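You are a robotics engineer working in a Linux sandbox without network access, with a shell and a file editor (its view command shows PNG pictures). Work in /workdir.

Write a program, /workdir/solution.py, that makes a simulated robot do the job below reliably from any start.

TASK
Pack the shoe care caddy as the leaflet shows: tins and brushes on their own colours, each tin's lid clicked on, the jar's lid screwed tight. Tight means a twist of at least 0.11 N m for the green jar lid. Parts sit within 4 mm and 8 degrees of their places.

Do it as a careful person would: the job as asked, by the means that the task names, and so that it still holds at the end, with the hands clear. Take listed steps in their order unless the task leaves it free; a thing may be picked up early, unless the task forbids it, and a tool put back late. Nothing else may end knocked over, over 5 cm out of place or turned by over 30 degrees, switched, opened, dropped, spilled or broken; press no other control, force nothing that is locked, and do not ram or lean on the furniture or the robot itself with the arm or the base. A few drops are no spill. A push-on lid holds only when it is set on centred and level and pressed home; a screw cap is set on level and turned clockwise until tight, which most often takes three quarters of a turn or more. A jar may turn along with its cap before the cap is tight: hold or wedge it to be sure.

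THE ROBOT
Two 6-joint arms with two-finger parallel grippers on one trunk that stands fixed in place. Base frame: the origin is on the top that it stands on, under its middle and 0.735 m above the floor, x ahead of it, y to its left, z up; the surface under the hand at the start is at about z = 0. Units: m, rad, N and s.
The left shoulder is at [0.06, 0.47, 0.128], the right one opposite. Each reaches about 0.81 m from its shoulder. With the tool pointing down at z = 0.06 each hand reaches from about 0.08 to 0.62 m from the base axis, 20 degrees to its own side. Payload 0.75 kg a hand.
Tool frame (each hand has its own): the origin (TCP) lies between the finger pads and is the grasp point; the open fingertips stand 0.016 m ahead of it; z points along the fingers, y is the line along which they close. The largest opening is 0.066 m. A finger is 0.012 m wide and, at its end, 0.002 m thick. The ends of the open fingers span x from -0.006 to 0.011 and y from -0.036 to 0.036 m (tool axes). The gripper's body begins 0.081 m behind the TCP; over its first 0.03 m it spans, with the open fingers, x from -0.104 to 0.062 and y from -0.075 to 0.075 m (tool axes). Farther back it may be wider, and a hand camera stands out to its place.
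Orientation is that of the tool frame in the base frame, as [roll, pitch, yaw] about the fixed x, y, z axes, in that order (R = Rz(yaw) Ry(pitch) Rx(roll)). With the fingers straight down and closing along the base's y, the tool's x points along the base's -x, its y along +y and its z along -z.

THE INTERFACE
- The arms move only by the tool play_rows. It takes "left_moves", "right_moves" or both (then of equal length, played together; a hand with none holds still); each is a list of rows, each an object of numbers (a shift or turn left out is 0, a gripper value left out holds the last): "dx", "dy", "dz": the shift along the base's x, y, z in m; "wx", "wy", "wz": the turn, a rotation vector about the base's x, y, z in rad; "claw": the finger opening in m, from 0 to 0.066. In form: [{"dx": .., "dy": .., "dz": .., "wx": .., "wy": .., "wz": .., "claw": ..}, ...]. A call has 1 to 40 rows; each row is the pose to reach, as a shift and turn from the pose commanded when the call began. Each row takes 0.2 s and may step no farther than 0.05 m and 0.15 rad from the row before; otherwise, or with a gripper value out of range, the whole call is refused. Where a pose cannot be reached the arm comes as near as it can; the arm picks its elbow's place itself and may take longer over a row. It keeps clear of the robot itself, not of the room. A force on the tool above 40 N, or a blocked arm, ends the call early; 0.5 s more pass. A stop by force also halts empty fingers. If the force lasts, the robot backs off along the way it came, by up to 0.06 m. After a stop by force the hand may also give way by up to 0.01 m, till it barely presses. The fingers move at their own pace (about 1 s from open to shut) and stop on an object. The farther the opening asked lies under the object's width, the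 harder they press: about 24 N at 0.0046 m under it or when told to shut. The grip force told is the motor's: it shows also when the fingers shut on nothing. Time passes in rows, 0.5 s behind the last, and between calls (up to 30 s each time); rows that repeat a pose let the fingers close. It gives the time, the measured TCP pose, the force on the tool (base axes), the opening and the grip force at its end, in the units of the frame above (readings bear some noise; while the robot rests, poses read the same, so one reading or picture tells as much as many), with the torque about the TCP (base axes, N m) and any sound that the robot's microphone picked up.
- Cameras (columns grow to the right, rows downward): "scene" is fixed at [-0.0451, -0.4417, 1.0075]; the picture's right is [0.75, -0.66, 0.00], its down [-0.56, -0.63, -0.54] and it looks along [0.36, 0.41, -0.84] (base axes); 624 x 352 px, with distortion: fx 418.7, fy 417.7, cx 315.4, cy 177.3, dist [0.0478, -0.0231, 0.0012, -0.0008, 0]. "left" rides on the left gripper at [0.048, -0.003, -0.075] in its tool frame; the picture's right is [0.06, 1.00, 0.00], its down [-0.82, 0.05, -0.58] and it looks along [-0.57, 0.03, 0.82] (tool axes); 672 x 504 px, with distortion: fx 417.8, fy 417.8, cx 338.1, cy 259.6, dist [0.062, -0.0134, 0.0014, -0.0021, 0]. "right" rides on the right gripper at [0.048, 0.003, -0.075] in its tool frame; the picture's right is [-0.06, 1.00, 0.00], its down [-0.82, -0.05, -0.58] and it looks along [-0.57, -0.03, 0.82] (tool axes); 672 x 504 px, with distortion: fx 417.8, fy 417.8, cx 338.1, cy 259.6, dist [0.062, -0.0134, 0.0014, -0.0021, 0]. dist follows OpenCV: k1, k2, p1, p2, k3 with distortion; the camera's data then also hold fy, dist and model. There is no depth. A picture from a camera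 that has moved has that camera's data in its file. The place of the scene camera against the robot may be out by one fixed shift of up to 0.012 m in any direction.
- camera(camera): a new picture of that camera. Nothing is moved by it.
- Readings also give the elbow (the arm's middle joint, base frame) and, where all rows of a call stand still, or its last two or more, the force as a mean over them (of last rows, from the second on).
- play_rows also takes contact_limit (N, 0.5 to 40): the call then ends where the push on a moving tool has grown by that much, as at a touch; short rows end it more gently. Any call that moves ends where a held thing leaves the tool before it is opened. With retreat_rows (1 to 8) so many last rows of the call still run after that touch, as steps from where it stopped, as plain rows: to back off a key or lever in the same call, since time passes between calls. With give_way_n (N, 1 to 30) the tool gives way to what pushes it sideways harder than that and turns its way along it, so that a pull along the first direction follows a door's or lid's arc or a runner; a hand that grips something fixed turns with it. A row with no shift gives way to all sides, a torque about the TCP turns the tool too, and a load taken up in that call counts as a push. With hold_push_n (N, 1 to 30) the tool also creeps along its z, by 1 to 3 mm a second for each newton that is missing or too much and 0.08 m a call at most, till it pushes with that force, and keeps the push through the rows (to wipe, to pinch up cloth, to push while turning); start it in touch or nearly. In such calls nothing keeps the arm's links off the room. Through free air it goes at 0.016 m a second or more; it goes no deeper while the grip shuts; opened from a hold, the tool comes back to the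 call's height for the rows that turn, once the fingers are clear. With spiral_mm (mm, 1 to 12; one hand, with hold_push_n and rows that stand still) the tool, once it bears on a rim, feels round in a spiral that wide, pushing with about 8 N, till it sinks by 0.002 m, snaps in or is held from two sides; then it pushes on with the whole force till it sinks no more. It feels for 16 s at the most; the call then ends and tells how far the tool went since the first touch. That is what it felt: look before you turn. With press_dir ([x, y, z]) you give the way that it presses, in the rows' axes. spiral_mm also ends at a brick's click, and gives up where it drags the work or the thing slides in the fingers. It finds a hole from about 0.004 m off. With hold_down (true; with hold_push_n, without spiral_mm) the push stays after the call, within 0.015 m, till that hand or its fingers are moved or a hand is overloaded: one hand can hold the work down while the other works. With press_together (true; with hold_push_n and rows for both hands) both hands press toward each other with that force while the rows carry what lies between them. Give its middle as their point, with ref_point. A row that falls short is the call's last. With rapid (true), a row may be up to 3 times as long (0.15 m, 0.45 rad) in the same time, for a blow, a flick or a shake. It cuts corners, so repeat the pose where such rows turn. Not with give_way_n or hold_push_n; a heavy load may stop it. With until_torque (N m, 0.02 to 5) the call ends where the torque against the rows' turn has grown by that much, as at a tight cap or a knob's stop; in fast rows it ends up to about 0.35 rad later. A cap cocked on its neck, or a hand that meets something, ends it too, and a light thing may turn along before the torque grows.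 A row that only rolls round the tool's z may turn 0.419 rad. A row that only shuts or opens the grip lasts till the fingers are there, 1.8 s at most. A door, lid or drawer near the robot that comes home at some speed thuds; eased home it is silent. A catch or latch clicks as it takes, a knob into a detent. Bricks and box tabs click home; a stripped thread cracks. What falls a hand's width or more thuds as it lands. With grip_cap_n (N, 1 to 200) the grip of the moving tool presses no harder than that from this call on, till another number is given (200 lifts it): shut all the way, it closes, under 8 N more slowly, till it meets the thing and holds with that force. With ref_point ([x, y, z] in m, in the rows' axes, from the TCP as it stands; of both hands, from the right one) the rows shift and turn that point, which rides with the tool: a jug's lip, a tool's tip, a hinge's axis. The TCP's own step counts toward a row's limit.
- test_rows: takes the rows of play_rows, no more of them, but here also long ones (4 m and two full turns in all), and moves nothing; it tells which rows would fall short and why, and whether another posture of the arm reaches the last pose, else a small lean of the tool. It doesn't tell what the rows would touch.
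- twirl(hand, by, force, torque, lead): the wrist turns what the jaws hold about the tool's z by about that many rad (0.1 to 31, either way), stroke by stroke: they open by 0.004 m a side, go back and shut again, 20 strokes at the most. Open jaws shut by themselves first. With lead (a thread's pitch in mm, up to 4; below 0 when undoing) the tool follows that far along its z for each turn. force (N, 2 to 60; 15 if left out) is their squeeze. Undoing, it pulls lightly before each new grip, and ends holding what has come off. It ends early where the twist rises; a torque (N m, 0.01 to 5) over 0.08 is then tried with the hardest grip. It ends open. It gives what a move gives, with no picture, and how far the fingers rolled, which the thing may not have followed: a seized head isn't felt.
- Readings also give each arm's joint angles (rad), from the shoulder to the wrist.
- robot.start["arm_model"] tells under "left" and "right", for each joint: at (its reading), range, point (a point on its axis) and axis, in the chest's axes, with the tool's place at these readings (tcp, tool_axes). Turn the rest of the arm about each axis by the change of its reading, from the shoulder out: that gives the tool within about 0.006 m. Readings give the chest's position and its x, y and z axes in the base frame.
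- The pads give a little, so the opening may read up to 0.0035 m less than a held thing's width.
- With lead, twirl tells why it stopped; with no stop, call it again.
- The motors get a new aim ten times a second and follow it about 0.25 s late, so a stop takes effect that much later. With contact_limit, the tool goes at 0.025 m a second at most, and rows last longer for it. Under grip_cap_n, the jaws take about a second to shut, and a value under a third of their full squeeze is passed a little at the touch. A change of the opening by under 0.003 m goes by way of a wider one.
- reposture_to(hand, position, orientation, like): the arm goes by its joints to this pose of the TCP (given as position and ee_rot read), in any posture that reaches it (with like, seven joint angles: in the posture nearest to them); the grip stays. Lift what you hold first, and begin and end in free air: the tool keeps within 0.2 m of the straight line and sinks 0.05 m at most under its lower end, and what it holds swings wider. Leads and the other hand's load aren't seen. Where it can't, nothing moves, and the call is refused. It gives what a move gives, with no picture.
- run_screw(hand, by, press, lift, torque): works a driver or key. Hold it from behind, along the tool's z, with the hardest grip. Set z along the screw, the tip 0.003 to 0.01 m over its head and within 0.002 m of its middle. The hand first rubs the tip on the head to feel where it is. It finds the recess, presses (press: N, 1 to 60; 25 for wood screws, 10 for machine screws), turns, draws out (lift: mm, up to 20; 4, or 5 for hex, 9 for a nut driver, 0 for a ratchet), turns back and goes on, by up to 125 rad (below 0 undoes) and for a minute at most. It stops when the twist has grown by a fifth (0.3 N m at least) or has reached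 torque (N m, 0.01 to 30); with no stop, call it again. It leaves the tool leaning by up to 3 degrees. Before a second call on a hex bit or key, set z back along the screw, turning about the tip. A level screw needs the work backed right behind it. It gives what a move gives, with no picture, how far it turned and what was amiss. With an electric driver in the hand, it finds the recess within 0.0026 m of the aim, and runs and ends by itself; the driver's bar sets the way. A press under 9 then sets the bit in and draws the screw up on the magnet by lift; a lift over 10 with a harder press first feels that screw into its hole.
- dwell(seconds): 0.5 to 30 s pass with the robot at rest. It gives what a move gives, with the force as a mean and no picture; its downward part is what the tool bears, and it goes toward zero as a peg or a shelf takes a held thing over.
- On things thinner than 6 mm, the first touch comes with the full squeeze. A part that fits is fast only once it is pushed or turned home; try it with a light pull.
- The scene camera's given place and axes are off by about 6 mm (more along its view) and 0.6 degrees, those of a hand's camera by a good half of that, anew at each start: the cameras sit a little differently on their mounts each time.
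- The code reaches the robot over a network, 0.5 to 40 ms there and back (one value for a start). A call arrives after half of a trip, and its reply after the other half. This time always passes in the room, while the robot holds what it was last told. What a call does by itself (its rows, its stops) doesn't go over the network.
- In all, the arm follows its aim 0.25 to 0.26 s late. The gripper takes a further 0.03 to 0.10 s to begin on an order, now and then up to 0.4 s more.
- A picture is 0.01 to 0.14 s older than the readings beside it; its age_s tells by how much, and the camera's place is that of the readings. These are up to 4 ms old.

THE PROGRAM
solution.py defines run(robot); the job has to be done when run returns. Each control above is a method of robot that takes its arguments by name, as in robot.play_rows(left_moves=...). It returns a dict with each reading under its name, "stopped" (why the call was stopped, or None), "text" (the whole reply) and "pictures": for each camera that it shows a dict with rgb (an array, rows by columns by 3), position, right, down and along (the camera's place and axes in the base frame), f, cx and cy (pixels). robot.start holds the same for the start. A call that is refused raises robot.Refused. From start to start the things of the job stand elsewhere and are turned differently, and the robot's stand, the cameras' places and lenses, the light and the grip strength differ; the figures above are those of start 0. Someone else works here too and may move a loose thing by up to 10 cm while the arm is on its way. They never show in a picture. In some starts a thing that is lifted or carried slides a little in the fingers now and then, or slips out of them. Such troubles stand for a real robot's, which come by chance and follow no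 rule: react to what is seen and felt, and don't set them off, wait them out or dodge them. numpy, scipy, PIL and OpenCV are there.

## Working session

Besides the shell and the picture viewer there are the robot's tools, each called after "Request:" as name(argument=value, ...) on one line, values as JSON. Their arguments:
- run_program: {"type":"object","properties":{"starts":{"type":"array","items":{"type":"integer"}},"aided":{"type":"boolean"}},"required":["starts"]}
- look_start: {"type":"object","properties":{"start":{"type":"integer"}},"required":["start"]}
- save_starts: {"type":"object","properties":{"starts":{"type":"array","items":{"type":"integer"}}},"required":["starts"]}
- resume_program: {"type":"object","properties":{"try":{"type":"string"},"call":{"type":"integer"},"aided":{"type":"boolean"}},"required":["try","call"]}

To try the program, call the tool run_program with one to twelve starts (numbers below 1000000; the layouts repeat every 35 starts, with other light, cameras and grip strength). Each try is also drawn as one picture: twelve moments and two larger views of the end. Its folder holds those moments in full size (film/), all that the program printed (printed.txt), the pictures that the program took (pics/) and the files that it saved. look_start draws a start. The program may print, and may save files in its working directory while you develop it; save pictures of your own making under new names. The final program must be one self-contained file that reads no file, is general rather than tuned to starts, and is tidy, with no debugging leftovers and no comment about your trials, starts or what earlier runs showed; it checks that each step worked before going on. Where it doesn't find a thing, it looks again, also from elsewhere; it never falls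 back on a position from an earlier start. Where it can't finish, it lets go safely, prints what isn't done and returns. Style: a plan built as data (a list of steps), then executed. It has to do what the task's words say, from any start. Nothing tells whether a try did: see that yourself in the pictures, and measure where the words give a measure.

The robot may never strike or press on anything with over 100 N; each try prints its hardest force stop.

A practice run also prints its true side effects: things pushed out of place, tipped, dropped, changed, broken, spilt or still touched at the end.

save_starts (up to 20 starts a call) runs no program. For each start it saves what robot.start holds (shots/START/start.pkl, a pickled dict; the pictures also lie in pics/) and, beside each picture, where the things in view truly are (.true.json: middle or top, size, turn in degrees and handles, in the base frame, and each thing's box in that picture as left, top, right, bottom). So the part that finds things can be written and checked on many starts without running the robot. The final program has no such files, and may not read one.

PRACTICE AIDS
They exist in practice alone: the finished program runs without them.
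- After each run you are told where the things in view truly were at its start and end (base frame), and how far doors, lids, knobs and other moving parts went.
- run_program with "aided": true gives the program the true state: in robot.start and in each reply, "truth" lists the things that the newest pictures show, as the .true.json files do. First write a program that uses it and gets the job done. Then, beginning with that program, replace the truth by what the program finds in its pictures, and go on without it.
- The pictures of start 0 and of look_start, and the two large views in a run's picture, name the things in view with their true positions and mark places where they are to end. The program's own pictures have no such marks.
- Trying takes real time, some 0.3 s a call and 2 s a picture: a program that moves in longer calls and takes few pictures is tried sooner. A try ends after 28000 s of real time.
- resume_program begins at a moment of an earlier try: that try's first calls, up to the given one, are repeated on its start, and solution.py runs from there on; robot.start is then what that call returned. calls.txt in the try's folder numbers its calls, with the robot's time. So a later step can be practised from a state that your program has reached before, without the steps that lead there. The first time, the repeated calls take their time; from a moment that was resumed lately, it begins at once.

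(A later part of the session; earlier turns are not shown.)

Request:
run_program(starts=[35,36,37,38,39,40,41,42], aided=true)

```text
start 35: the program ran to its end; ended at 550 s after 190 calls; force stops 0; side effects: none; picture: runs/040_start35/film.png
truly, at the start (base frame, m): red wax tin middle [0.45, 0.497, 0.016], turned -112.0 degrees; blue wax tin middle [0.387, 0.264, 0.019], turned -90.0 degrees; yellow wax tin middle [0.384, 0.364, 0.019], turned -170.0 degrees; shoe cream jar middle [0.264, 0.267, 0.033], turned -79.0 degrees; black travel brush middle [0.292, -0.218, 0.025], turned -88.0 degrees; beige travel brush middle [0.555, -0.248, 0.02], turned -94.0 degrees; dauber brush middle [0.513, 0.138, 0.06], turned 64.0 degrees; dauber brush middle [0.515, -0.026, 0.06], turned 129.0 degrees; pocket horn middle [0.449, -0.299, 0.072], turned -90.0 degrees; suede eraser middle [0.469, -0.442, 0.01], turned 21.0 degrees; proofing stick middle [0.22, -0.207, 0.047], turned 61.0 degrees; red wax lid middle [0.498, 0.268, 0.013], turned -104.0 degrees; blue wax lid middle [0.318, 0.463, 0.013], turned 148.0 degrees; yellow wax lid middle [0.202, 0.345, 0.012], turned -27.0 degrees; green jar lid middle [0.509, 0.357, 0.015], turned -105.0 degrees; drying block middle [0.452, -0.243, 0.023], turned -90.0 degrees
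truly, at the end (base frame, m): red wax tin middle [0.45, 0.497, 0.016], turned -112.0 degrees; blue wax tin middle [0.387, 0.264, 0.019], turned -90.0 degrees; yellow wax tin middle [0.384, 0.364, 0.019], turned -170.0 degrees; shoe cream jar middle [0.264, 0.267, 0.033], turned -79.0 degrees; black travel brush middle [0.369, 0.119, 0.039], turned -90.0 degrees; beige travel brush middle [0.369, -0.035, 0.039], turned 90.0 degrees; dauber brush middle [0.513, 0.138, 0.06], turned 64.0 degrees; dauber brush middle [0.515, -0.026, 0.06], turned 129.0 degrees; pocket horn middle [0.449, -0.299, 0.072], turned -90.0 degrees; suede eraser middle [0.469, -0.442, 0.01], turned 21.0 degrees; proofing stick middle [0.22, -0.207, 0.047], turned 61.0 degrees; red wax lid middle [0.498, 0.268, 0.013], turned -104.0 degrees; blue wax lid middle [0.318, 0.463, 0.013], turned 148.0 degrees; yellow wax lid middle [0.202, 0.345, 0.012], turned -27.0 degrees; green jar lid middle [0.509, 0.357, 0.015], turned -105.0 degrees; drying block middle [0.452, -0.243, 0.023], turned -90.0 degrees

start 36: the program ran to its end; ended at 578 s after 212 calls; force stops 0; side effects: none; picture: runs/040_start36/film.png
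truly, at the start (base frame, m): red wax tin middle [0.218, 0.479, 0.019], turned 78.0 degrees; blue wax tin middle [0.443, 0.419, 0.019], turned 9.0 degrees; yellow wax tin middle [0.211, 0.273, 0.019], turned -16.0 degrees; shoe cream jar middle [0.55, 0.326, 0.028], turned 180.0 degrees; black travel brush middle [0.292, -0.218, 0.025], turned -88.0 degrees; beige travel brush middle [0.196, -0.327, 0.023], turned 67.0 degrees; dauber brush middle [0.152, -0.071, 0.01], turned 96.0 degrees; dauber brush middle [0.304, -0.33, 0.06], turned 152.0 degrees; pocket horn middle [0.449, -0.299, 0.072], turned -90.0 degrees; suede eraser middle [0.175, -0.148, 0.014], turned -133.0 degrees; proofing stick middle [0.5, -0.071, 0.047], turned -100.0 degrees; red wax lid middle [0.376, 0.25, 0.013], turned 0.0 degrees; blue wax lid middle [0.425, 0.548, 0.005], turned 140.0 degrees; yellow wax lid middle [0.272, 0.373, 0.013], turned -149.0 degrees; green jar lid middle [0.538, 0.432, 0.012], turned -39.0 degrees; drying block middle [0.452, -0.243, 0.023], turned -90.0 degrees
truly, at the end (base frame, m): red wax tin middle [0.218, 0.479, 0.019], turned 78.0 degrees; blue wax tin middle [0.443, 0.419, 0.019], turned 9.0 degrees; yellow wax tin middle [0.211, 0.273, 0.019], turned -16.0 degrees; shoe cream jar middle [0.55, 0.326, 0.028], turned 180.0 degrees; black travel brush middle [0.37, 0.12, 0.039], turned 90.0 degrees; beige travel brush middle [0.369, -0.037, 0.039], turned 90.0 degrees; dauber brush middle [0.152, -0.071, 0.01], turned 96.0 degrees; dauber brush middle [0.304, -0.33, 0.06], turned 152.0 degrees; pocket horn middle [0.449, -0.299, 0.072], turned -90.0 degrees; suede eraser middle [0.175, -0.148, 0.014], turned -133.0 degrees; proofing stick middle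 [0.5, -0.071, 0.047], turned -100.0 degrees; red wax lid middle [0.376, 0.25, 0.013], turned 0.0 degrees; blue wax lid middle [0.425, 0.548, 0.005], turned 140.0 degrees; yellow wax lid middle [0.272, 0.373, 0.013], turned -149.0 degrees; green jar lid middle [0.538, 0.432, 0.012], turned -39.0 degrees; drying block middle [0.452, -0.243, 0.023], turned -90.0 degrees

start 37: the program ran to its end; ended at 679 s after 243 calls; force stops 0; side effects: none; picture: runs/040_start37/film.png
truly, at the start (base frame, m): red wax tin middle [0.383, 0.374, 0.019], turned 98.0 degrees; blue wax tin middle [0.498, 0.442, 0.019], turned 156.0 degrees; yellow wax tin middle [0.195, 0.508, 0.011], turned 39.0 degrees; shoe cream jar middle [0.489, 0.242, 0.033], turned 173.0 degrees; black travel brush middle [0.199, -0.358, 0.024], turned 42.0 degrees; beige travel brush middle [0.318, -0.329, 0.025], turned -96.0 degrees; dauber brush middle [0.511, 0.149, 0.06], turned -81.0 degrees; dauber brush middle [0.501, -0.032, 0.06], turned -107.0 degrees; pocket horn middle [0.449, -0.299, 0.072], turned -90.0 degrees; suede eraser middle [0.408, -0.387, 0.037], turned -144.0 degrees; proofing stick middle [0.159, -0.191, 0.013], turned -90.0 degrees; red wax lid middle [0.203, 0.112, 0.012], turned 108.0 degrees; blue wax lid middle [0.416, 0.464, 0.013], turned 112.0 degrees; yellow wax lid middle [0.202, 0.419, 0.012], turned 124.0 degrees; green jar lid middle [0.55, 0.317, 0.007], turned 171.0 degrees; drying block middle [0.452, -0.243, 0.023], turned -90.0 degrees
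truly, at the end (base frame, m): red wax tin middle [0.383, 0.374, 0.019], turned 98.0 degrees; blue wax tin middle [0.498, 0.442, 0.019], turned 156.0 degrees; yellow wax tin middle [0.195, 0.508, 0.011], turned 39.0 degrees; shoe cream jar middle [0.489, 0.242, 0.033], turned 173.0 degrees; black travel brush middle [0.369, 0.121, 0.039], turned 90.0 degrees; beige travel brush middle [0.368, -0.037, 0.039], turned -90.0 degrees; dauber brush middle [0.511, 0.149, 0.06], turned -81.0 degrees; dauber brush middle [0.501, -0.032, 0.06], turned -107.0 degrees; pocket horn middle [0.449, -0.299, 0.072], turned -90.0 degrees; suede eraser middle [0.408, -0.387, 0.037], turned -144.0 degrees; proofing stick middle [0.159, -0.191, 0.013], turned -90.0 degrees; red wax lid middle [0.203, 0.112, 0.012], turned 108.0 degrees; blue wax lid middle [0.416, 0.464, 0.013], turned 112.0 degrees; yellow wax lid middle [0.202, 0.419, 0.012], turned 124.0 degrees; green jar lid middle [0.55, 0.317, 0.007], turned 171.0 degrees; drying block middle [0.452, -0.243, 0.023], turned -90.0 degrees

start 38: the program ran to its end; ended at 749 s after 271 calls; force stops 0; side effects: none; picture: runs/040_start38/film.png
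truly, at the start (base frame, m): red wax tin middle [0.298, 0.499, 0.015], turned 68.0 degrees; blue wax tin middle [0.552, 0.307, 0.011], turned 56.0 degrees; yellow wax tin middle [0.467, 0.495, 0.016], turned -60.0 degrees; shoe cream jar middle [0.622, 0.39, 0.025], turned 8.0 degrees; black travel brush middle [0.2, -0.197, 0.024], turned -141.0 degrees; beige travel brush middle [0.483, -0.378, 0.025], turned 163.0 degrees; dauber brush middle [0.534, -0.224, 0.052], turned 20.0 degrees; dauber brush middle [0.228, -0.359, 0.06], turned 66.0 degrees; pocket horn middle [0.449, -0.299, 0.072], turned -90.0 degrees; suede eraser middle [0.221, -0.112, 0.037], turned -32.0 degrees; proofing stick middle [0.225, -0.289, 0.047], turned 152.0 degrees; red wax lid middle [0.201, 0.348, 0.011], turned -82.0 degrees; blue wax lid middle [0.257, 0.268, 0.013], turned 22.0 degrees; yellow wax lid middle [0.201, 0.079, 0.011], turned 152.0 degrees; green jar lid middle [0.32, 0.364, 0.015], turned -6.0 degrees; drying block middle [0.452, -0.243, 0.023], turned -90.0 degrees
truly, at the end (base frame, m): red wax tin middle [0.298, 0.499, 0.015], turned 68.0 degrees; blue wax tin middle [0.552, 0.307, 0.011], turned 56.0 degrees; yellow wax tin middle [0.467, 0.495, 0.016], turned -60.0 degrees; shoe cream jar middle [0.622, 0.39, 0.025], turned 8.0 degrees; black travel brush middle [0.368, 0.119, 0.039], turned 90.0 degrees; beige travel brush middle [0.369, -0.036, 0.039], turned 90.0 degrees; dauber brush middle [0.534, -0.224, 0.052], turned 20.0 degrees; dauber brush middle [0.228, -0.359, 0.06], turned 66.0 degrees; pocket horn middle [0.449, -0.299, 0.072], turned -90.0 degrees; suede eraser middle [0.221, -0.112, 0.037], turned -32.0 degrees; proofing stick middle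 [0.225, -0.289, 0.047], turned 152.0 degrees; red wax lid middle [0.201, 0.348, 0.011], turned -82.0 degrees; blue wax lid middle [0.257, 0.268, 0.013], turned 22.0 degrees; yellow wax lid middle [0.201, 0.079, 0.011], turned 152.0 degrees; green jar lid middle [0.32, 0.364, 0.015], turned -6.0 degrees; drying block middle [0.452, -0.243, 0.023], turned -90.0 degrees

start 39: the program ran to its end; ended at 961 s after 341 calls; force stops 0; side effects: none; picture: runs/040_start39/film.png
truly, at the start (base frame, m): red wax tin middle [0.6, 0.362, 0.011], turned -142.0 degrees; blue wax tin middle [0.212, 0.044, 0.019], turned -138.0 degrees; yellow wax tin middle [0.375, 0.438, 0.019], turned 89.0 degrees; shoe cream jar middle [0.509, 0.46, 0.033], turned -113.0 degrees; black travel brush middle [0.346, -0.21, 0.025], turned 35.0 degrees; beige travel brush middle [0.22, -0.314, 0.025], turned -108.0 degrees; dauber brush middle [0.554, -0.224, 0.052], turned 52.0 degrees; dauber brush middle [0.353, -0.415, 0.052], turned -58.0 degrees; pocket horn middle [0.449, -0.299, 0.072], turned -90.0 degrees; suede eraser middle [0.421, -0.384, 0.037], turned 18.0 degrees; proofing stick middle [0.344, -0.308, 0.047], turned 61.0 degrees; red wax lid middle [0.279, 0.383, 0.013], turned 144.0 degrees; blue wax lid middle [0.265, 0.546, 0.005], turned 60.0 degrees; yellow wax lid middle [0.449, 0.334, 0.013], turned 172.0 degrees; green jar lid middle [0.374, 0.348, 0.015], turned 10.0 degrees; shoe care caddy middle [0.358, 0.042, 0.031], turned -90.0 degrees
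truly, at the end (base frame, m): red wax tin middle [0.6, 0.362, 0.011], turned -142.0 degrees; blue wax tin middle [0.212, 0.044, 0.019], turned -138.0 degrees; yellow wax tin middle [0.375, 0.438, 0.019], turned 89.0 degrees; shoe cream jar middle [0.509, 0.46, 0.033], turned -113.0 degrees; black travel brush middle [0.369, 0.12, 0.039], turned -90.0 degrees; beige travel brush middle [0.369, -0.037, 0.039], turned 90.0 degrees; dauber brush middle [0.554, -0.224, 0.052], turned 52.0 degrees; dauber brush middle [0.353, -0.415, 0.052], turned -58.0 degrees; pocket horn middle [0.449, -0.299, 0.072], turned -90.0 degrees; suede eraser middle [0.421, -0.384, 0.037], turned 18.0 degrees; proofing stick middle [0.344, -0.308, 0.047], turned 61.0 degrees; red wax lid middle [0.279, 0.383, 0.013], turned 144.0 degrees; blue wax lid middle [0.265, 0.546, 0.005], turned 60.0 degrees; yellow wax lid middle [0.449, 0.334, 0.013], turned 172.0 degrees; green jar lid middle [0.374, 0.348, 0.015], turned 10.0 degrees; drying block middle [0.452, -0.243, 0.023], turned -90.0 degrees

start 40: the program crashed; ended at 2001 s after 701 calls; force stops 0; side effects: none; picture: runs/040_start40/film.png
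truly, at the start (base frame, m): red wax tin middle [0.558, 0.442, 0.011], turned 24.0 degrees; blue wax tin middle [0.202, -0.004, 0.018], turned -56.0 degrees; yellow wax tin middle [0.605, 0.288, 0.011], turned -65.0 degrees; shoe cream jar middle [0.362, 0.341, 0.033], turned 43.0 degrees; black travel brush middle [0.233, -0.245, 0.025], turned 12.0 degrees; beige travel brush middle [0.358, -0.33, 0.025], turned -69.0 degrees; dauber brush middle [0.156, -0.324, 0.014], turned 82.0 degrees; suede eraser middle [0.238, -0.47, 0.029], turned 163.0 degrees; proofing stick middle [0.514, -0.361, 0.047], turned 120.0 degrees; red wax lid middle [0.214, 0.382, 0.013], turned 33.0 degrees; blue wax lid middle [0.206, 0.265, 0.013], turned 38.0 degrees; yellow wax lid middle [0.327, 0.481, 0.005], turned -99.0 degrees; green jar lid middle [0.446, 0.332, 0.015], turned -109.0 degrees; shoe care caddy middle [0.358, -0.008, 0.031], turned -90.0 degrees; blue work board middle [0.367, -0.008, 0.004], turned -90.0 degrees; drying block middle [0.452, -0.293, 0.023], turned -90.0 degrees
truly, at the end (base frame, m): red wax tin middle [0.558, 0.442, 0.011], turned 24.0 degrees; blue wax tin middle [0.202, -0.004, 0.018], turned -56.0 degrees; yellow wax tin middle [0.605, 0.288, 0.011], turned -65.0 degrees; shoe cream jar middle [0.362, 0.341, 0.033], turned 43.0 degrees; black travel brush middle [0.075, -0.155, 0.058], turned -21.0 degrees; beige travel brush middle [0.358, -0.33, 0.025], turned -69.0 degrees; dauber brush middle [0.156, -0.324, 0.014], turned 82.0 degrees; dauber brush middle [0.424, -0.421, 0.06], turned -6.0 degrees; pocket horn middle [0.449, -0.349, 0.072], turned -90.0 degrees; suede eraser middle [0.238, -0.47, 0.029], turned 163.0 degrees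; proofing stick middle [0.514, -0.361, 0.047], turned 120.0 degrees; red wax lid middle [0.214, 0.382, 0.013], turned 33.0 degrees; blue wax lid middle [0.206, 0.265, 0.013], turned 38.0 degrees; yellow wax lid middle [0.327, 0.481, 0.005], turned -99.0 degrees; green jar lid middle [0.446, 0.332, 0.015], turned -109.0 degrees; shoe care caddy middle [0.358, -0.008, 0.031], turned -90.0 degrees
.run_path("solution.py")["run"](Robot())
  File "solution.py", line 2424, in run
    try: _run(W)
         ~~~~^^^
  File "solution.py", line 2304, in run
    packer.execute(PLAN)
    ~~~~~~~~~~~~~~^^^^^^
  File "solution.py", line 2281, in execute
    worked = step is not None and self.attempt(getattr(self, step[0]), self.named(step[1]))
                                  ~~~~~~~~~~~~^^^^^^^^^^^^^^^^^^^^^^^^^^^^^^^^^^^^^^^^^^^^^
  File "solution.py", line 2247, in attempt
    action(*arguments)
    ~~~~~~^^^^^^^^^^^^
  File "solution.py", line 2385, in place
    _place(self,thing)
    ~~~~~~^^^^^^^^^^^^
  File "solution.py", line 2144, in place
    self.find(thing)
    ~~~~~~~~~^^^^^^^
  File "solution.py", line 2073, in find
    self.locate([thing])
    ~~~~~~~~~~~^^^^^^^^^
  File "solution.py", line 1654, in locate
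    views += tour()
             ~~~~^^
  File "solution.py", line 1650, in <lambda>
    lambda: self.tour(SWEEP), lambda: self.tour(SURVEY)]
            ~~~~~~~~~^^^^^^^
  File "solution.py", line 1596, in tour
    return self.inspect([(arm, np.array([x, y * side, 30]) * MM, distance, heading * side, tilt)
           ~~~~~~~~~~~~^^^^^^^^^^^^^^^^^^^^^^^^^^^^^^^^^^^^^^^^^^^^^^^^^^^^^^^^^^^^^^^^^^^^^^^^^
                         for arm, side in zip(self.arms, (-1, 1)) for x, y, distance, heading, tilt in sights])
                         ^^^^^^^^^^^^^^^^^^^^^^^^^^^^^^^^^^^^^^^^^^^^^^^^^^^^^^^^^^^^^^^^^^^^^^^^^^^^^^^^^^^^^^
  File "solution.py", line 1591, in inspect
    if self.visit(arm, *sight):
       ~~~~~~~~~~^^^^^^^^^^^^^
  File "solution.py", line 1582, in visit
    self.travel(arm, q, WIDE)
    ~~~~~~~~~~~^^^^^^^^^^^^^^
  File "solution.py", line 2373, in travel
    _travel(self,arm,goal,claw)
    ~~~~~~~^^^^^^^^^^^^^^^^^^^^
  File "solution.py", line 1494, in travel
    stopped = arm.follow(path, claw=claw)
  File "solution.py", line 305, in follow
    stopped = self.play(aims + [aims[-1]] * rest + [path[-1]], **options)
  File "solution.py", line 287, in play
    self.reply = self.ask('play_rows', **{self.side + '_moves': moves}, **options)
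                 ~~~~~~~~^^^^^^^^^^^^^^^^^^^^^^^^^^^^^^^^^^^^^^^^^^^^^^^^^^^^^^^^^
  File "solution.py", line 252, in ask
    reply = getattr(self.robot, control)(**arguments)
  File "solution.py", line 2410, in call
    if DEV['calls']>CFG.get('most',1500): raise SystemError('too many calls')
                                          ^^^^^^^^^^^^^^^^^^^^^^^^^^^^^^^^^^^
SystemError: too many calls

start 41: the program ran to its end; ended at 688 s after 224 calls; force stops 0; side effects: none; picture: runs/040_start41/film.png
truly, at the start (base frame, m): red wax tin middle [0.449, 0.28, 0.019], turned 94.0 degrees; blue wax tin middle [0.253, 0.266, 0.019], turned 125.0 degrees; yellow wax tin middle [0.146, 0.177, 0.016], turned -45.0 degrees; shoe cream jar middle [0.339, 0.213, 0.033], turned 144.0 degrees; black travel brush middle [0.195, -0.278, 0.025], turned -16.0 degrees; beige travel brush middle [0.314, -0.268, 0.025], turned -88.0 degrees; dauber brush middle [0.468, -0.284, 0.06], turned 35.0 degrees; dauber brush middle [0.18, -0.435, 0.06], turned -52.0 degrees; pocket horn middle [0.399, -0.349, 0.072], turned -90.0 degrees; suede eraser middle [0.166, -0.196, 0.037], turned -36.0 degrees; proofing stick middle [0.523, -0.383, 0.013], turned 91.0 degrees; red wax lid middle [0.411, 0.385, 0.013], turned 30.0 degrees; blue wax lid middle [0.22, 0.41, 0.013], turned -102.0 degrees; yellow wax lid middle [0.149, 0.327, 0.011], turned 89.0 degrees; green jar lid middle [0.445, 0.218, 0.015], turned -2.0 degrees; drying block middle [0.402, -0.293, 0.023], turned -90.0 degrees
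truly, at the end (base frame, m): red wax tin middle [0.449, 0.28, 0.019], turned 94.0 degrees; blue wax tin middle [0.253, 0.266, 0.019], turned 125.0 degrees; yellow wax tin middle [0.146, 0.177, 0.016], turned -45.0 degrees; shoe cream jar middle [0.339, 0.213, 0.033], turned 144.0 degrees; black travel brush middle [0.319, 0.071, 0.039], turned 90.0 degrees; beige travel brush middle [0.319, -0.085, 0.039], turned 90.0 degrees; dauber brush middle [0.468, -0.284, 0.06], turned 35.0 degrees; dauber brush middle [0.18, -0.435, 0.06], turned -52.0 degrees; pocket horn middle [0.399, -0.349, 0.072], turned -90.0 degrees; suede eraser middle [0.166, -0.196, 0.037], turned -36.0 degrees; proofing stick middle [0.523, -0.383, 0.013], turned 91.0 degrees; red wax lid middle [0.411, 0.385, 0.013], turned 30.0 degrees; blue wax lid middle [0.22, 0.41, 0.013], turned -102.0 degrees; yellow wax lid middle [0.149, 0.327, 0.011], turned 89.0 degrees; green jar lid middle [0.445, 0.218, 0.015], turned -2.0 degrees; drying block middle [0.402, -0.293, 0.023], turned -90.0 degrees

start 42: the program ran to its end; ended at 812 s after 287 calls; force stops 0; side effects: none; picture: runs/040_start42/film.png
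truly, at the start (base frame, m): red wax tin middle [0.332, 0.415, 0.019], turned 28.0 degrees; blue wax tin middle [0.2, 0.372, 0.017], turned -7.0 degrees; yellow wax tin middle [0.457, 0.294, 0.019], turned 150.0 degrees; shoe cream jar middle [0.191, 0.169, 0.03], turned 165.0 degrees; black travel brush middle [0.232, -0.21, 0.025], turned -81.0 degrees; beige travel brush middle [0.436, -0.404, 0.024], turned 113.0 degrees; dauber brush middle [0.322, -0.311, 0.06], turned 146.0 degrees; dauber brush middle [0.525, -0.253, 0.06], turned 83.0 degrees; pocket horn middle [0.449, -0.299, 0.072], turned -90.0 degrees; suede eraser middle [0.168, -0.052, 0.01], turned 97.0 degrees; proofing stick middle [0.514, -0.132, 0.047], turned 72.0 degrees; red wax lid middle [0.48, 0.443, 0.013], turned 109.0 degrees; blue wax lid middle [0.227, 0.447, 0.013], turned -172.0 degrees; yellow wax lid middle [0.369, 0.26, 0.013], turned -23.0 degrees; green jar lid middle [0.597, 0.319, 0.007], turned 18.0 degrees; drying block middle [0.452, -0.243, 0.023], turned -90.0 degrees
truly, at the end (base frame, m): red wax tin middle [0.332, 0.415, 0.019], turned 28.0 degrees; blue wax tin middle [0.2, 0.372, 0.017], turned -7.0 degrees; yellow wax tin middle [0.457, 0.294, 0.019], turned 150.0 degrees; shoe cream jar middle [0.191, 0.169, 0.03], turned 165.0 degrees; black travel brush middle [0.368, 0.119, 0.039], turned -90.0 degrees; beige travel brush middle [0.369, -0.036, 0.039], turned -90.0 degrees; dauber brush middle [0.322, -0.311, 0.06], turned 146.0 degrees; dauber brush middle [0.525, -0.253, 0.06], turned 83.0 degrees; pocket horn middle [0.449, -0.299, 0.072], turned -90.0 degrees; suede eraser middle [0.168, -0.052, 0.01], turned 97.0 degrees; proofing stick middle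 [0.514, -0.132, 0.047], turned 72.0 degrees; red wax lid middle [0.48, 0.443, 0.013], turned 109.0 degrees; blue wax lid middle [0.227, 0.447, 0.013], turned -172.0 degrees; yellow wax lid middle [0.369, 0.26, 0.013], turned -23.0 degrees; green jar lid middle [0.597, 0.319, 0.007], turned 18.0 degrees; drying block middle [0.452, -0.243, 0.023], turned -90.0 degrees
Setback: beige brush is not where it was
```

```bash
cd /workdir && cp bak/c14a/solution_clean.py solution.py; for s in 35 36 37 38 39 41 42; do echo "== $s"; grep -E "OVERTURN|recognised|LEG|TROUBLE" runs/040_start$s/notes.txt | cut -c1-170; done; echo == 40; grep -vE "^ +[0-9]+ +[0-9]+ +[a-z ]+ \[" runs/040_start40/notes.txt | cut -c1-200 | head -70
```

```text
== 35
  52   140 OVERTURN black brush
  52   140 LEG black brush right 3.00 from [ -66.1 -259.9    8.1] z [ -0.6  25.8 -96.6] to [-212.  -132.5   22.5]
  74   238    recognised black brush 1.05 err [ 1.1  1.  -2.8] tilt 81/81
  74   238 LEG black brush left 9.99 from [-216.2 -135.    14.5] z [-14.5  -7.3 -98.7] to [-248.   100.    15.7]
  96   308    recognised black brush 0.90 err [0.3 0.7 0.1] tilt 0/0
  96   308 LEG black brush left 0.66 from [-251.7  101.7    0.1] z [   0.    -0.1 -100. ] to home
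 114   347 OVERTURN beige brush
 114   347 LEG beige brush right 2.18 from [ 180.4 -288.5   17.7] z [ 16.8  -0.9 -98.6] to [-217.  -126.2   23.4]
 135   404    recognised beige brush 1.05 err [-0.4 -0.2 -0.8] tilt 80/81
 135   404 LEG beige brush left 9.69 from [-216.  -125.7   16.4] z [ -8.7 -14.5 -98.6] to [-248.   100.    15.7]
 158   474    recognised beige brush 1.05 err [-0.5  0.7  0.5] tilt 0/0
 158   474 LEG beige brush left 0.79 from [-252.5   98.7    0.5] z [  0.1  25.9 -96.6] to home
== 36
  52   140 OVERTURN black brush
  52   140 LEG black brush right 2.62 from [ -66.1 -260.3    8.1] z [   0.    -0.1 -100. ] to [-277.5  173.    22.5]
  74   232    recognised black brush 0.90 err [0.7 0.  0.1] tilt 80/81
  74   232 LEG black brush left 9.49 from [-273.8  166.5   17.3] z [  8.3 -14.7 -98.6] to [-266.   153.1   15.7]
  96   299    recognised black brush 0.90 err [ 0.2 -0.1 -0. ] tilt 0/0
  96   299 LEG black brush left 0.69 from [-263.8  153.9   -0. ] z [  -0.    -0.1 -100. ] to home
 123   354 OVERTURN beige brush
 123   354 LEG beige brush right 2.68 from [-159.4 -368.7    6.9] z [ 18.3  -0.8 -98.3] to [-277.5  173.    22.5]
 146   422    recognised beige brush 0.90 err [ 1.6  1.2 -0.9] tilt 80/81
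 146   422 LEG beige brush left 9.49 from [-274.   166.5   16.2] z [  6.  -16.  -98.5] to [-266.   153.1   15.7]
 168   487    recognised beige brush 1.05 err [ 0.1 -1.1  0.9] tilt 5/0
 168   487 LEG beige brush left 0.85 from [-262.4  146.6    1. ] z [ 25.7   5.4 -96.5] to home
== 37
  52   136    recognised second dauber 0.90 err [ 0.4  0.1 -0.1] tilt 0/0
  52   136    recognised jar lid 0.90 err [-0.6 -1.4  0. ] tilt 0/0
  52   136 OVERTURN black brush
  52   136 LEG black brush right 2.61 from [-157.2 -399.2    7.4] z [ 11.9   0.1 -99.3] to [-212.   -92.5   22.5]
  78   242    recognised black brush 0.75 err [ 1.8  0.9 -2.9] tilt 180/81
  78   242 LEG black brush left 14.69 from [-231.1 -103.    34.1] z [  -0.6   -0.6 -100. ] to [-270.  180.   34.]
  99   300 LEG black brush left 11.79 from [-266.7  173.4   36.9] z [  6.2  71.5 -69.6] to [-266.6  173.3   51.7]
 124   372    recognised black brush 0.75 err [-0.4  2.4 -0.1] tilt 90/81
 124   372 LEG black brush left 9.50 from [-287.1  188.    19.9] z [  -0.    -0.4 -100. ] to [-276.9  176.    15.7]
 145   435    recognised black brush 1.05 err [ 0.2 -0.3 -0.1] tilt 0/0
 145   435 LEG black brush left 0.69 from [-274.8  177.7   -0.1] z [   0.    -0.1 -100. ] to home
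 165   482 OVERTURN beige brush
 165   482 LEG beige brush right 2.15 from [ -39.7 -371.1    7.9] z [   0.1    0.1 -100. ] to [ -75.  -375.    30.5]
 187   542    recognised beige brush 1.05 err [ 0.7 -0.3  0.5] tilt 80/81
 187   542 LEG beige brush right 9.52 from [ -77.1 -370.    25.6] z [ -0.4  17.  -98.5] to [ -81.9 -356.    23.7]
 210   601    recognised beige brush 1.05 err [ 2.4 -1.7  0.2] tilt 0/0
 210   601 LEG beige brush right 0.67 from [ -79.6 -355.7    8.2] z [  -0.    -0.1 -100. ] to home
== 38
  52   135 OVERTURN black brush
  52   135 LEG black brush right 2.34 from [-155.5 -238.6    7.4] z [ 12.9   0.6 -99.2] to [-225.  -240.    22.5]
  76   232    recognised black brush 0.75 err [ 2.4  4.5 -3.2] tilt 179/81
  76   232 LEG black brush right 11.47 from [-246.3 -236.5   33.8] z [  0.4 -70.6 -70.8] to [-266.6 -293.3   51.7]
  97   292    recognised black brush 0.90 err [-0.2  0.3 -1.5] tilt 81/81
  97   292 LEG black brush right 9.55 from [-291.5 -296.9   15.9] z [  9.6  12.1 -98.8] to [-276.9 -276.    15.7]
 125   379    recognised black brush 0.75 err [ 1.   0.2 -2.6] tilt 6/0
 125   379 LEG black brush right 1.47 from [-280.5 -273.8   -2.5] z [-32.8 -38.4 -86.3] to home
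 144   422 OVERTURN beige brush
 144   422 LEG beige brush right 2.51 from [ 125.2 -419.9    8. ] z [   0.   -0. -100.] to [-277.5  213.    22.5]
 174   519    recognised beige brush 0.75 err [ 2.5  1.5 -0.2] tilt 80/81
 174   519 LEG beige brush left 9.68 from [-270.7  211.1   16.9] z [ 67.1  23.8 -70.2] to [-243.4  193.3   51.7]
 200   593    recognised beige brush 0.75 err [ 0.4 -0.1  0. ] tilt 80/81
 200   593 LEG beige brush left 9.56 from [-237.   199.7   17.1] z [ 11.7  12.7 -98.5] to [-261.9  176.    15.7]
 221   651    recognised beige brush 1.05 err [0.4 0.7 1.1] tilt 1/0
 221   651 LEG beige brush left 0.81 from [-265.4  175.9    1.1] z [-11.2  23.3 -96.6] to home
== 39
  52   142    recognised second dauber 0.75 err [-0.1 -0.2  0. ] tilt 0/0
  52   142 OVERTURN black brush
  52   142 LEG black brush right 2.64 from [ -11.9 -251.8    7.9] z [  -0.   -0. -100.] to [-212.  -112.5   22.5]
  78   253    recognised black brush 0.75 err [ 3.   0.8 -3.6] tilt 180/81
  78   253 LEG black brush left 14.65 from [-230.  -126.2   33.4] z [  -0.    0. -100.] to [-225.  160.   34.]
 103   322 LEG black brush left 11.54 from [-230.   159.7   36.2] z [ -2.2  72.5 -68.8] to [-206.6  213.3   51.7]
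 175   520    recognised black brush 0.90 err [ 1.5 -0.9 -0.1] tilt 90/81
 175   520 LEG black brush left 9.55 from [-213.8  186.5   19.9] z [   0.1    0.  -100. ] to [-231.9  176.    15.7]
 247   726    recognised black brush 1.05 err [ 0.1  0.1 -0.1] tilt 0/0
 247   726 LEG black brush left 0.69 from [-233.9  178.1   -0.1] z [   0.    -0.3 -100. ] to home
 267   770 OVERTURN beige brush
 267   770 LEG beige brush right 2.14 from [-137.9 -356.5    8.1] z [  -0.1    0.1 -100. ] to [-225.  -295.    22.5]
 292   839    recognised beige brush 0.75 err [ 6.6  0.1 -0.5] tilt 81/81
 292   839 LEG beige brush right 9.55 from [-218.2 -287.7   16.9] z [ -1.2  15.2 -98.8] to [-225.  -272.    15.7]
 313   898    recognised beige brush 0.90 err [ 1.1 -0.5  0. ] tilt 0/0
 313   898 LEG beige brush right 0.65 from [-220.9 -270.5    0. ] z [   0.    -0.1 -100. ] to home
== 41
  52   142 OVERTURN black brush
  52   142 LEG black brush right 2.10 from [-113.1 -270.1    7.6] z [  -0.1    0.2 -100. ] to [-257.  -247.5   22.5]
  74   234    recognised black brush 0.90 err [ 2.9 -0.8 -3.2] tilt 180/81
  74   234 LEG black brush right 11.71 from [-274.1 -232.8   33.8] z [-35.5 -61.  -70.9] to [-283.4 -240.    51.7]
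 103   333    recognised black brush 0.75 err [-0.1 -1.3  0.3] tilt 81/81
 103   333 LEG black brush right 9.50 from [-289.5 -266.    17.6] z [ -1.3  16.2 -98.7] to [-276.9 -236.    15.7]
 134   443    recognised black brush 0.75 err [-0.1 -1.1  0.1] tilt 0/0
 134   443 LEG black brush right 0.85 from [-289.1 -253.1    0.1] z [-14.  -21.8 -96.6] to home
 151   488 OVERTURN beige brush
 151   488 LEG beige brush right 2.13 from [   6.2 -259.8    8. ] z [  -0.    0. -100.] to [ -67.5 -333.    30.5]
 172   546    recognised beige brush 0.90 err [-0.2 -0.9 -1.9] tilt 84/81
 172   546 LEG beige brush right 9.51 from [ -65.5 -327.7   24.2] z [  6.2   9.  -99.4] to [-276.9 -236.    15.7]
 194   616    recognised beige brush 0.90 err [0.9 0.4 0.2] tilt 0/0
 194   616 LEG beige brush right 0.65 from [-277.1 -240.6    0.2] z [  -0.    0. -100.] to home
== 42
  57   184    recognised jar 0.75 err [-0.2 -0.2 -0.2] tilt 12/12
  57   184 OVERTURN black brush
  57   184 LEG black brush right 2.16 from [-125.9 -251.7    8.1] z [  -0.1   -0.1 -100. ] to [-212.  -267.5   22.5]
  80   255    recognised black brush 0.90 err [ 2.8 -0.9 -2.7] tilt 180/81
  80   255 LEG black brush right 14.32 from [-231.2 -254.9   34.3] z [  -0.3    0.1 -100. ] to [-225. -260.   34.]
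  99   300 LEG black brush right 11.32 from [-223.7 -261.6   37.6] z [ 62.  -33.1 -71.1] to [-266.6 -253.3   51.7]
 125   374    recognised black brush 0.75 err [ 0.2  3.  -3.3] tilt 180/81
 125   374 LEG black brush right 11.45 from [-274.8 -240.    33.7] z [ 61.6 -34.7 -70.7] to [-206.6 -273.3   51.7]
 150   446    recognised black brush 0.75 err [-0.3 -0.6  0.2] tilt 81/81
 150   446 LEG black brush right 9.53 from [-225.2 -286.9   17.6] z [  7.3  13.8 -98.8] to [-276.9 -236.    15.7]
 172   516    recognised black brush 0.90 err [ 0.3  0.1 -0.2] tilt 0/0
 172   516 LEG black brush right 1.30 from [-278.8 -235.9   -0.2] z [-24.1 -44.  -86.5] to home
 189   554 OVERTURN beige brush
 189   554 LEG beige brush right 2.16 from [  78.2 -443.7    7.7] z [  0.8  13.5 -99.1] to [-257.  -287.5   22.5]
 216   635    recognised beige brush 0.75 err [-1.1 -0.   0.4] tilt 80/81
 216   635 LEG beige brush right 9.55 from [-263.5 -285.2   17.5] z [-14.9   8.6 -98.5] to [-246.9 -276.    15.7]
 238   697    recognised beige brush 0.90 err [-0.8  0.9  0.1] tilt 0/0
 238   697 LEG beige brush right 0.65 from [-250.9 -276.1    0.1] z [  -0.3    0.1 -100. ] to home
 240   702 TROUBLE beige brush is not where it was
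 254   736    recognised beige brush 0.90 err [0.1 0.7 0.1] tilt 0/0
 254   736 LEG beige brush right 0.65 from [-310.9 -212.3    0.1] z [  -0.1    0.1 -100. ] to home
== 40
  52   137    recognised second dauber 0.90 err [0.1 0.1 0.1] tilt 0/0
  52   137    recognised blue tin 0.90 err [-0.5 -0.1 -0.1] tilt 17/18
  52   137 found; cpu 30.50
  52   137 STEP place black brush
  52   137 OVERTURN black brush
  52   137 LEG black brush right 2.42 from [-122.  -236.3    8.1] z [  -0.    -0.1 -100. ] to [-225.  -120.    22.5]
  54   169     refit p1 black brush cad 0.82 sh 1.00 od 2.61 move [-2.7 -0.7 -0.1  0.6 -0.1  1.3] err [ 0.3 -0.  -0. ] tilt 0/0
  57   177 closed 39.20 40.00 24.20
  61   192     held p2 black brush cad 0.83 sh 0.98 od 2.61 move [  0.7   0.3   0.1   4.8 -10.   -6.7] err [ 2.8  0.6 -1.4] tilt 63/63
  63   196     held p3 black brush cad 0.84 sh 0.98 od 2.53 move [-0.   0.3 -0.2  2.   9.8  0.1] err [ 2.4  0.4 -0. ] tilt 61/61
  63   196   lower 6.00 miss [ -0.3  -0.4  -7.4  -4.8 -10.5   2. ] arm [0.3 0.1 1.6]
  65   200     held p4 black brush cad 0.82 sh 1.00 od 2.61 move [ 0.3 -0.2 -0.2  0.   5.  -0.7] err [ 3.4 -0.1 -1.3] tilt 62/62
  65   200   lower -1.50 miss [-1.3  1.1  1.8  2.6 -3.6 -2.5] arm [ 1.3 -1.1  0. ]
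  69   207     refit p5 black brush cad 0.92 sh 0.53 od 1.02 move [ -14.     6.3    5.1   -4.1 -477.9  -29.5] err [-2.2  6.6 -0.2] tilt 89/81
  74   226    recognised black brush 0.90 err [ 3.4  0.6 -3.4] tilt 180/81
  74   226 LEG black brush right 14.66 from [-248.5 -119.4   33.6] z [  -0.2    0.1 -100. ] to [-225. -140.   34.]
  76   235     refit p6 black brush cad 0.00 sh 0.88 od 2.33 move [  0.4  -3.5   1.9 -13.5  -2.8  -2.2] err [ 3.9 -3.1 -1.5] tilt 179/81
  79   243 closed 34.40 33.00 24.20
  82   248     held p7 black brush cad 0.00 sh 0.84 od 2.16 move [ 1.3 -1.1  0.2  8.4 28.2 -2.6] err [ 2.1 -3.9 -0.3] tilt 178/82
  84   252     held p8 black brush cad 0.00 sh 0.83 od 2.14 move [ 0.1  0.1  0.   0.  14.6 -0.5] err [ 3.3 -4.6 -0.8] tilt 179/84
  84   252   lower 6.00 miss [ -0.5   0.6  -5.2   0.8 -13.1   5.5] arm [ 0.4 -0.7 -0.9]
  86   256     held p9 black brush cad 0.00 sh 0.82 od 2.13 move [ -0.7  -1.3   1.2 -17.8 -16.4  -0.6] err [ 1.2 -6.7 -1.1] tilt 179/90
  86   256   lower -1.50 miss [ 1.1  0.5 -1.9 11.7 17.8  0.8] arm [-1.1 -0.5  0. ]
  88   258     held p10 black brush cad 0.00 sh 0.84 od 2.02 move [-0.1 -0.3  0.2 -2.  -9.9 -1.2] err [ 1.5 -5.7 -0.4] tilt 178/90
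  90   261     held p11 black brush cad 0.00 sh 0.85 od 2.02 move [-0.  -0.2  0.1 -8.  -3.8 -1.2] err [ 1.6 -6.4 -0.4] tilt 178/90
  93   265     refit p12 black brush cad 0.00 sh 0.73 od 2.22 move [  5.    0.5  -0.6  14.2 -52.5  -1.9] err [ 4.5 -5.6 -1. ] tilt 175/81
  93   265 LEG black brush right 11.62 from [-221.  -138.8   36. ] z [  5.9 -70.  -71.2] to [-268.4 -180.    51.7]
  95   274     refit p13 black brush cad 0.00 sh 0.73 od 2.01 move [ 0.8 -0.8 -0.  -0.5  1.6  6.1] err [ 5.3 -6.4 -1. ] tilt 175/81
  98   282 closed 33.20 33.00 23.70
 102   299     held p14 black brush cad 0.85 sh 0.95 od -0.79 move [-1.5 -0.6 -1.2  1.4 10.3  7.7] err [ 6.4 -1.9 -4.9] tilt 51/91
 104   302     held p15 black brush cad 0.96 sh 0.92 od -0.68 move [-0.2  0.  -0.1 -0.2 -0.8 -0.6] err [ 5.4 -2.3 -5.2] tilt 52/91
 104   302   lower 6.00 miss [ 0.6  0.2 -5.6 -4.4  1.5 -1.1] arm [-0.4 -0.3 -0.3]
 106   306     held p16 black brush cad 0.96 sh 0.95 od -0.82 move [ 0.   0.   0.  -0.2 -1.5 -0.3] err [ 5.5 -1.7 -5.5] tilt 52/91
 106   306   lower -1.50 miss [ 0.4 -0.3  0.8 -0.1  3.4  1.8] arm [-0.4  0.3  0. ]
 110   313     refit p17 black brush cad 0.86 sh 0.35 od 0.21 move [  39.1   11.1  -37.6   66.1 -770.2  119.8] err [47.4 13.7  4.2] tilt 7/81
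 114   326    recognised black brush 0.90 err [ 2.7 -0.4  0.3] tilt 82/81
 114   326 LEG black brush right 9.73 from [-272.2 -199.3   17.9] z [-69.4   9.3 -71.4] to [-203.3 -128.4   51.7]
 116   335     refit p18 black brush cad 0.00 sh 0.82 od 1.31 move [-1.4  0.4  0.1 -6.  20.8  5.3] err [ 1.2 -0.   0.3] tilt 82/81
 119   343 closed 33.20 34.00 23.90
 123   356     held p19 black brush cad 0.00 sh 0.55 od 1.71 move [-1.3  0.4 -0.4  6.2 11.1  6.9] err [ 0.3 -0.   1. ] tilt 51/51
 125   360     held p20 black brush cad 0.00 sh 0.58 od 1.82 move [ 0.2  0.3  0.6  3.6  6.1 11.1] err [1.2 1.7 0.5] tilt 52/52
 125   360   lower 6.00 miss [  0.1  -0.8  -5.3  -2.7 -12.1 -11.6] arm [-0.3  0.5 -1.3]
 127   364     held p21 black brush cad 0.00 sh 0.52 od 1.89 move [ 0.   0.   0.   0.   0.1 -0.2] err [0.5 1.5 1.1] tilt 52/52
 127   364   lower -1.50 miss [ 0.5  0.5  0.  -1.3  1.8  1.3] arm [-0.5 -0.5  0. ]
 131   372     refit p22 black brush cad 0.00 sh 0.27 od 1.41 move [  0.3   0.2   0.1  -5.2  26.5 -16.8] err [-14.2   2.3   2.9] tilt 51/48
 135   383    recognised black brush 0.90 err [ 5.7  0.2 -3.5] tilt 180/81
 135   383 LEG black brush right 12.25 from [-205.3 -101.8   33.5] z [ 56.6  42.5 -70.6] to [-268.4 -180.    51.7]
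 137   395     refit p23 black brush cad 0.00 sh 0.82 od 2.26 move [  0.4  -1.9   2.  -29.  -12.5  -4.6] err [ 6.4 -2.1 -1.5] tilt 178/81
 140   403 closed 33.20 33.00 24.30
 144   417     held p24 black brush cad 0.88 sh 0.94 od -0.58 move [-1.7  0.5 -1.1  5.   8.3 -3. ] err [ 3.4 -0.2 -2.1] tilt 53/90
 146   421     held p25 black brush cad 0.98 sh 0.94 od -0.82 move [-0.1  0.  -0.1  0.2 -0.1 -0. ] err [ 2.7 -0.2 -1.9] tilt 52/90
 146   421   lower 6.00 miss [-0.7  0.2 -4.9 -0.2 -3.4 -0.1] arm [ 0.8 -0.3 -1. ]
 148   425     held p26 black brush cad 0.98 sh 0.94 od -0.63 move [-0.   0.  -0.   0.2 -0.4 -0. ] err [ 3.1 -0.5 -2. ] tilt 52/91
 148   425   lower -1.50 miss [-0.  -1.5  0.1 -4.5 -2.  -3.3] arm [0.  1.5 0. ]
 152   432     refit p27 black brush cad 0.37 sh 0.36 od 0.10 move [ 30.4  -0.5 -36.8 -57.8  13.2  -2.1] err [56.8 -9.   0.2] tilt 53/81
 160   458    recognised black brush 0.75 err [ 1.8  0.6 -2.6] tilt 79/81
 160   458 LEG black brush right 9.70 from [-279.8 -151.7   14.2] z [-70.  -16.  -69.6] to [-258.4 -166.7   51.7]
 162   468     refit p28 black brush cad 0.00 sh 0.74 od 1.39 move [  2.   -0.6   1.2 -22.3   3.   -0.3] err [ 3.8  0.1 -1. ] tilt 78/81
 165   475 closed 33.20 34.00 23.90
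 168   484     held p29 black brush cad 0.00 sh 0.55 od 0.93 move [ 0.9 -0.2  0.8 -2.4  1.1 -2.9] err [ 2.5 -1.7  2.8] tilt 52/52
 170   489     held p30 black brush cad 0.00 sh 0.57 od 1.16 move [ 0.1  0.   0.1  0.2 -1.   1. ] err [ 2.9 -1.2  3.3] tilt 52/52
 170   489   lower 6.00 miss [ 0.   0.2 -7.1 -0.7  1.9 -1.4] arm [-0.1 -0.2  1. ]
 172   493     held p31 black brush cad 0.00 sh 0.54 od 1.26 move [ 0.1  0.   0.1  0.4 -0.6  1.3] err [ 3.4 -1.9  3.4] tilt 52/52
 172   493   lower -1.50 miss [-0.4  1.   1.7  2.8  4.1  1.1] arm [ 0.4 -1.   0. ]
 176   500     refit p32 black brush cad 0.00 sh 0.21 od 1.35 move [ 0.4 -1.7 -0.1  1.2  1.5 -3. ] err [ -8.8 -10.    4.3] tilt 52/49
 289   828 TROUBLE black brush is not to be found
 299   854 STEP place black brush
 413  1184 TROUBLE black brush is not to be found
 423  1212 STEP place black brush
 532  1515 TROUBLE black brush is not to be found
```

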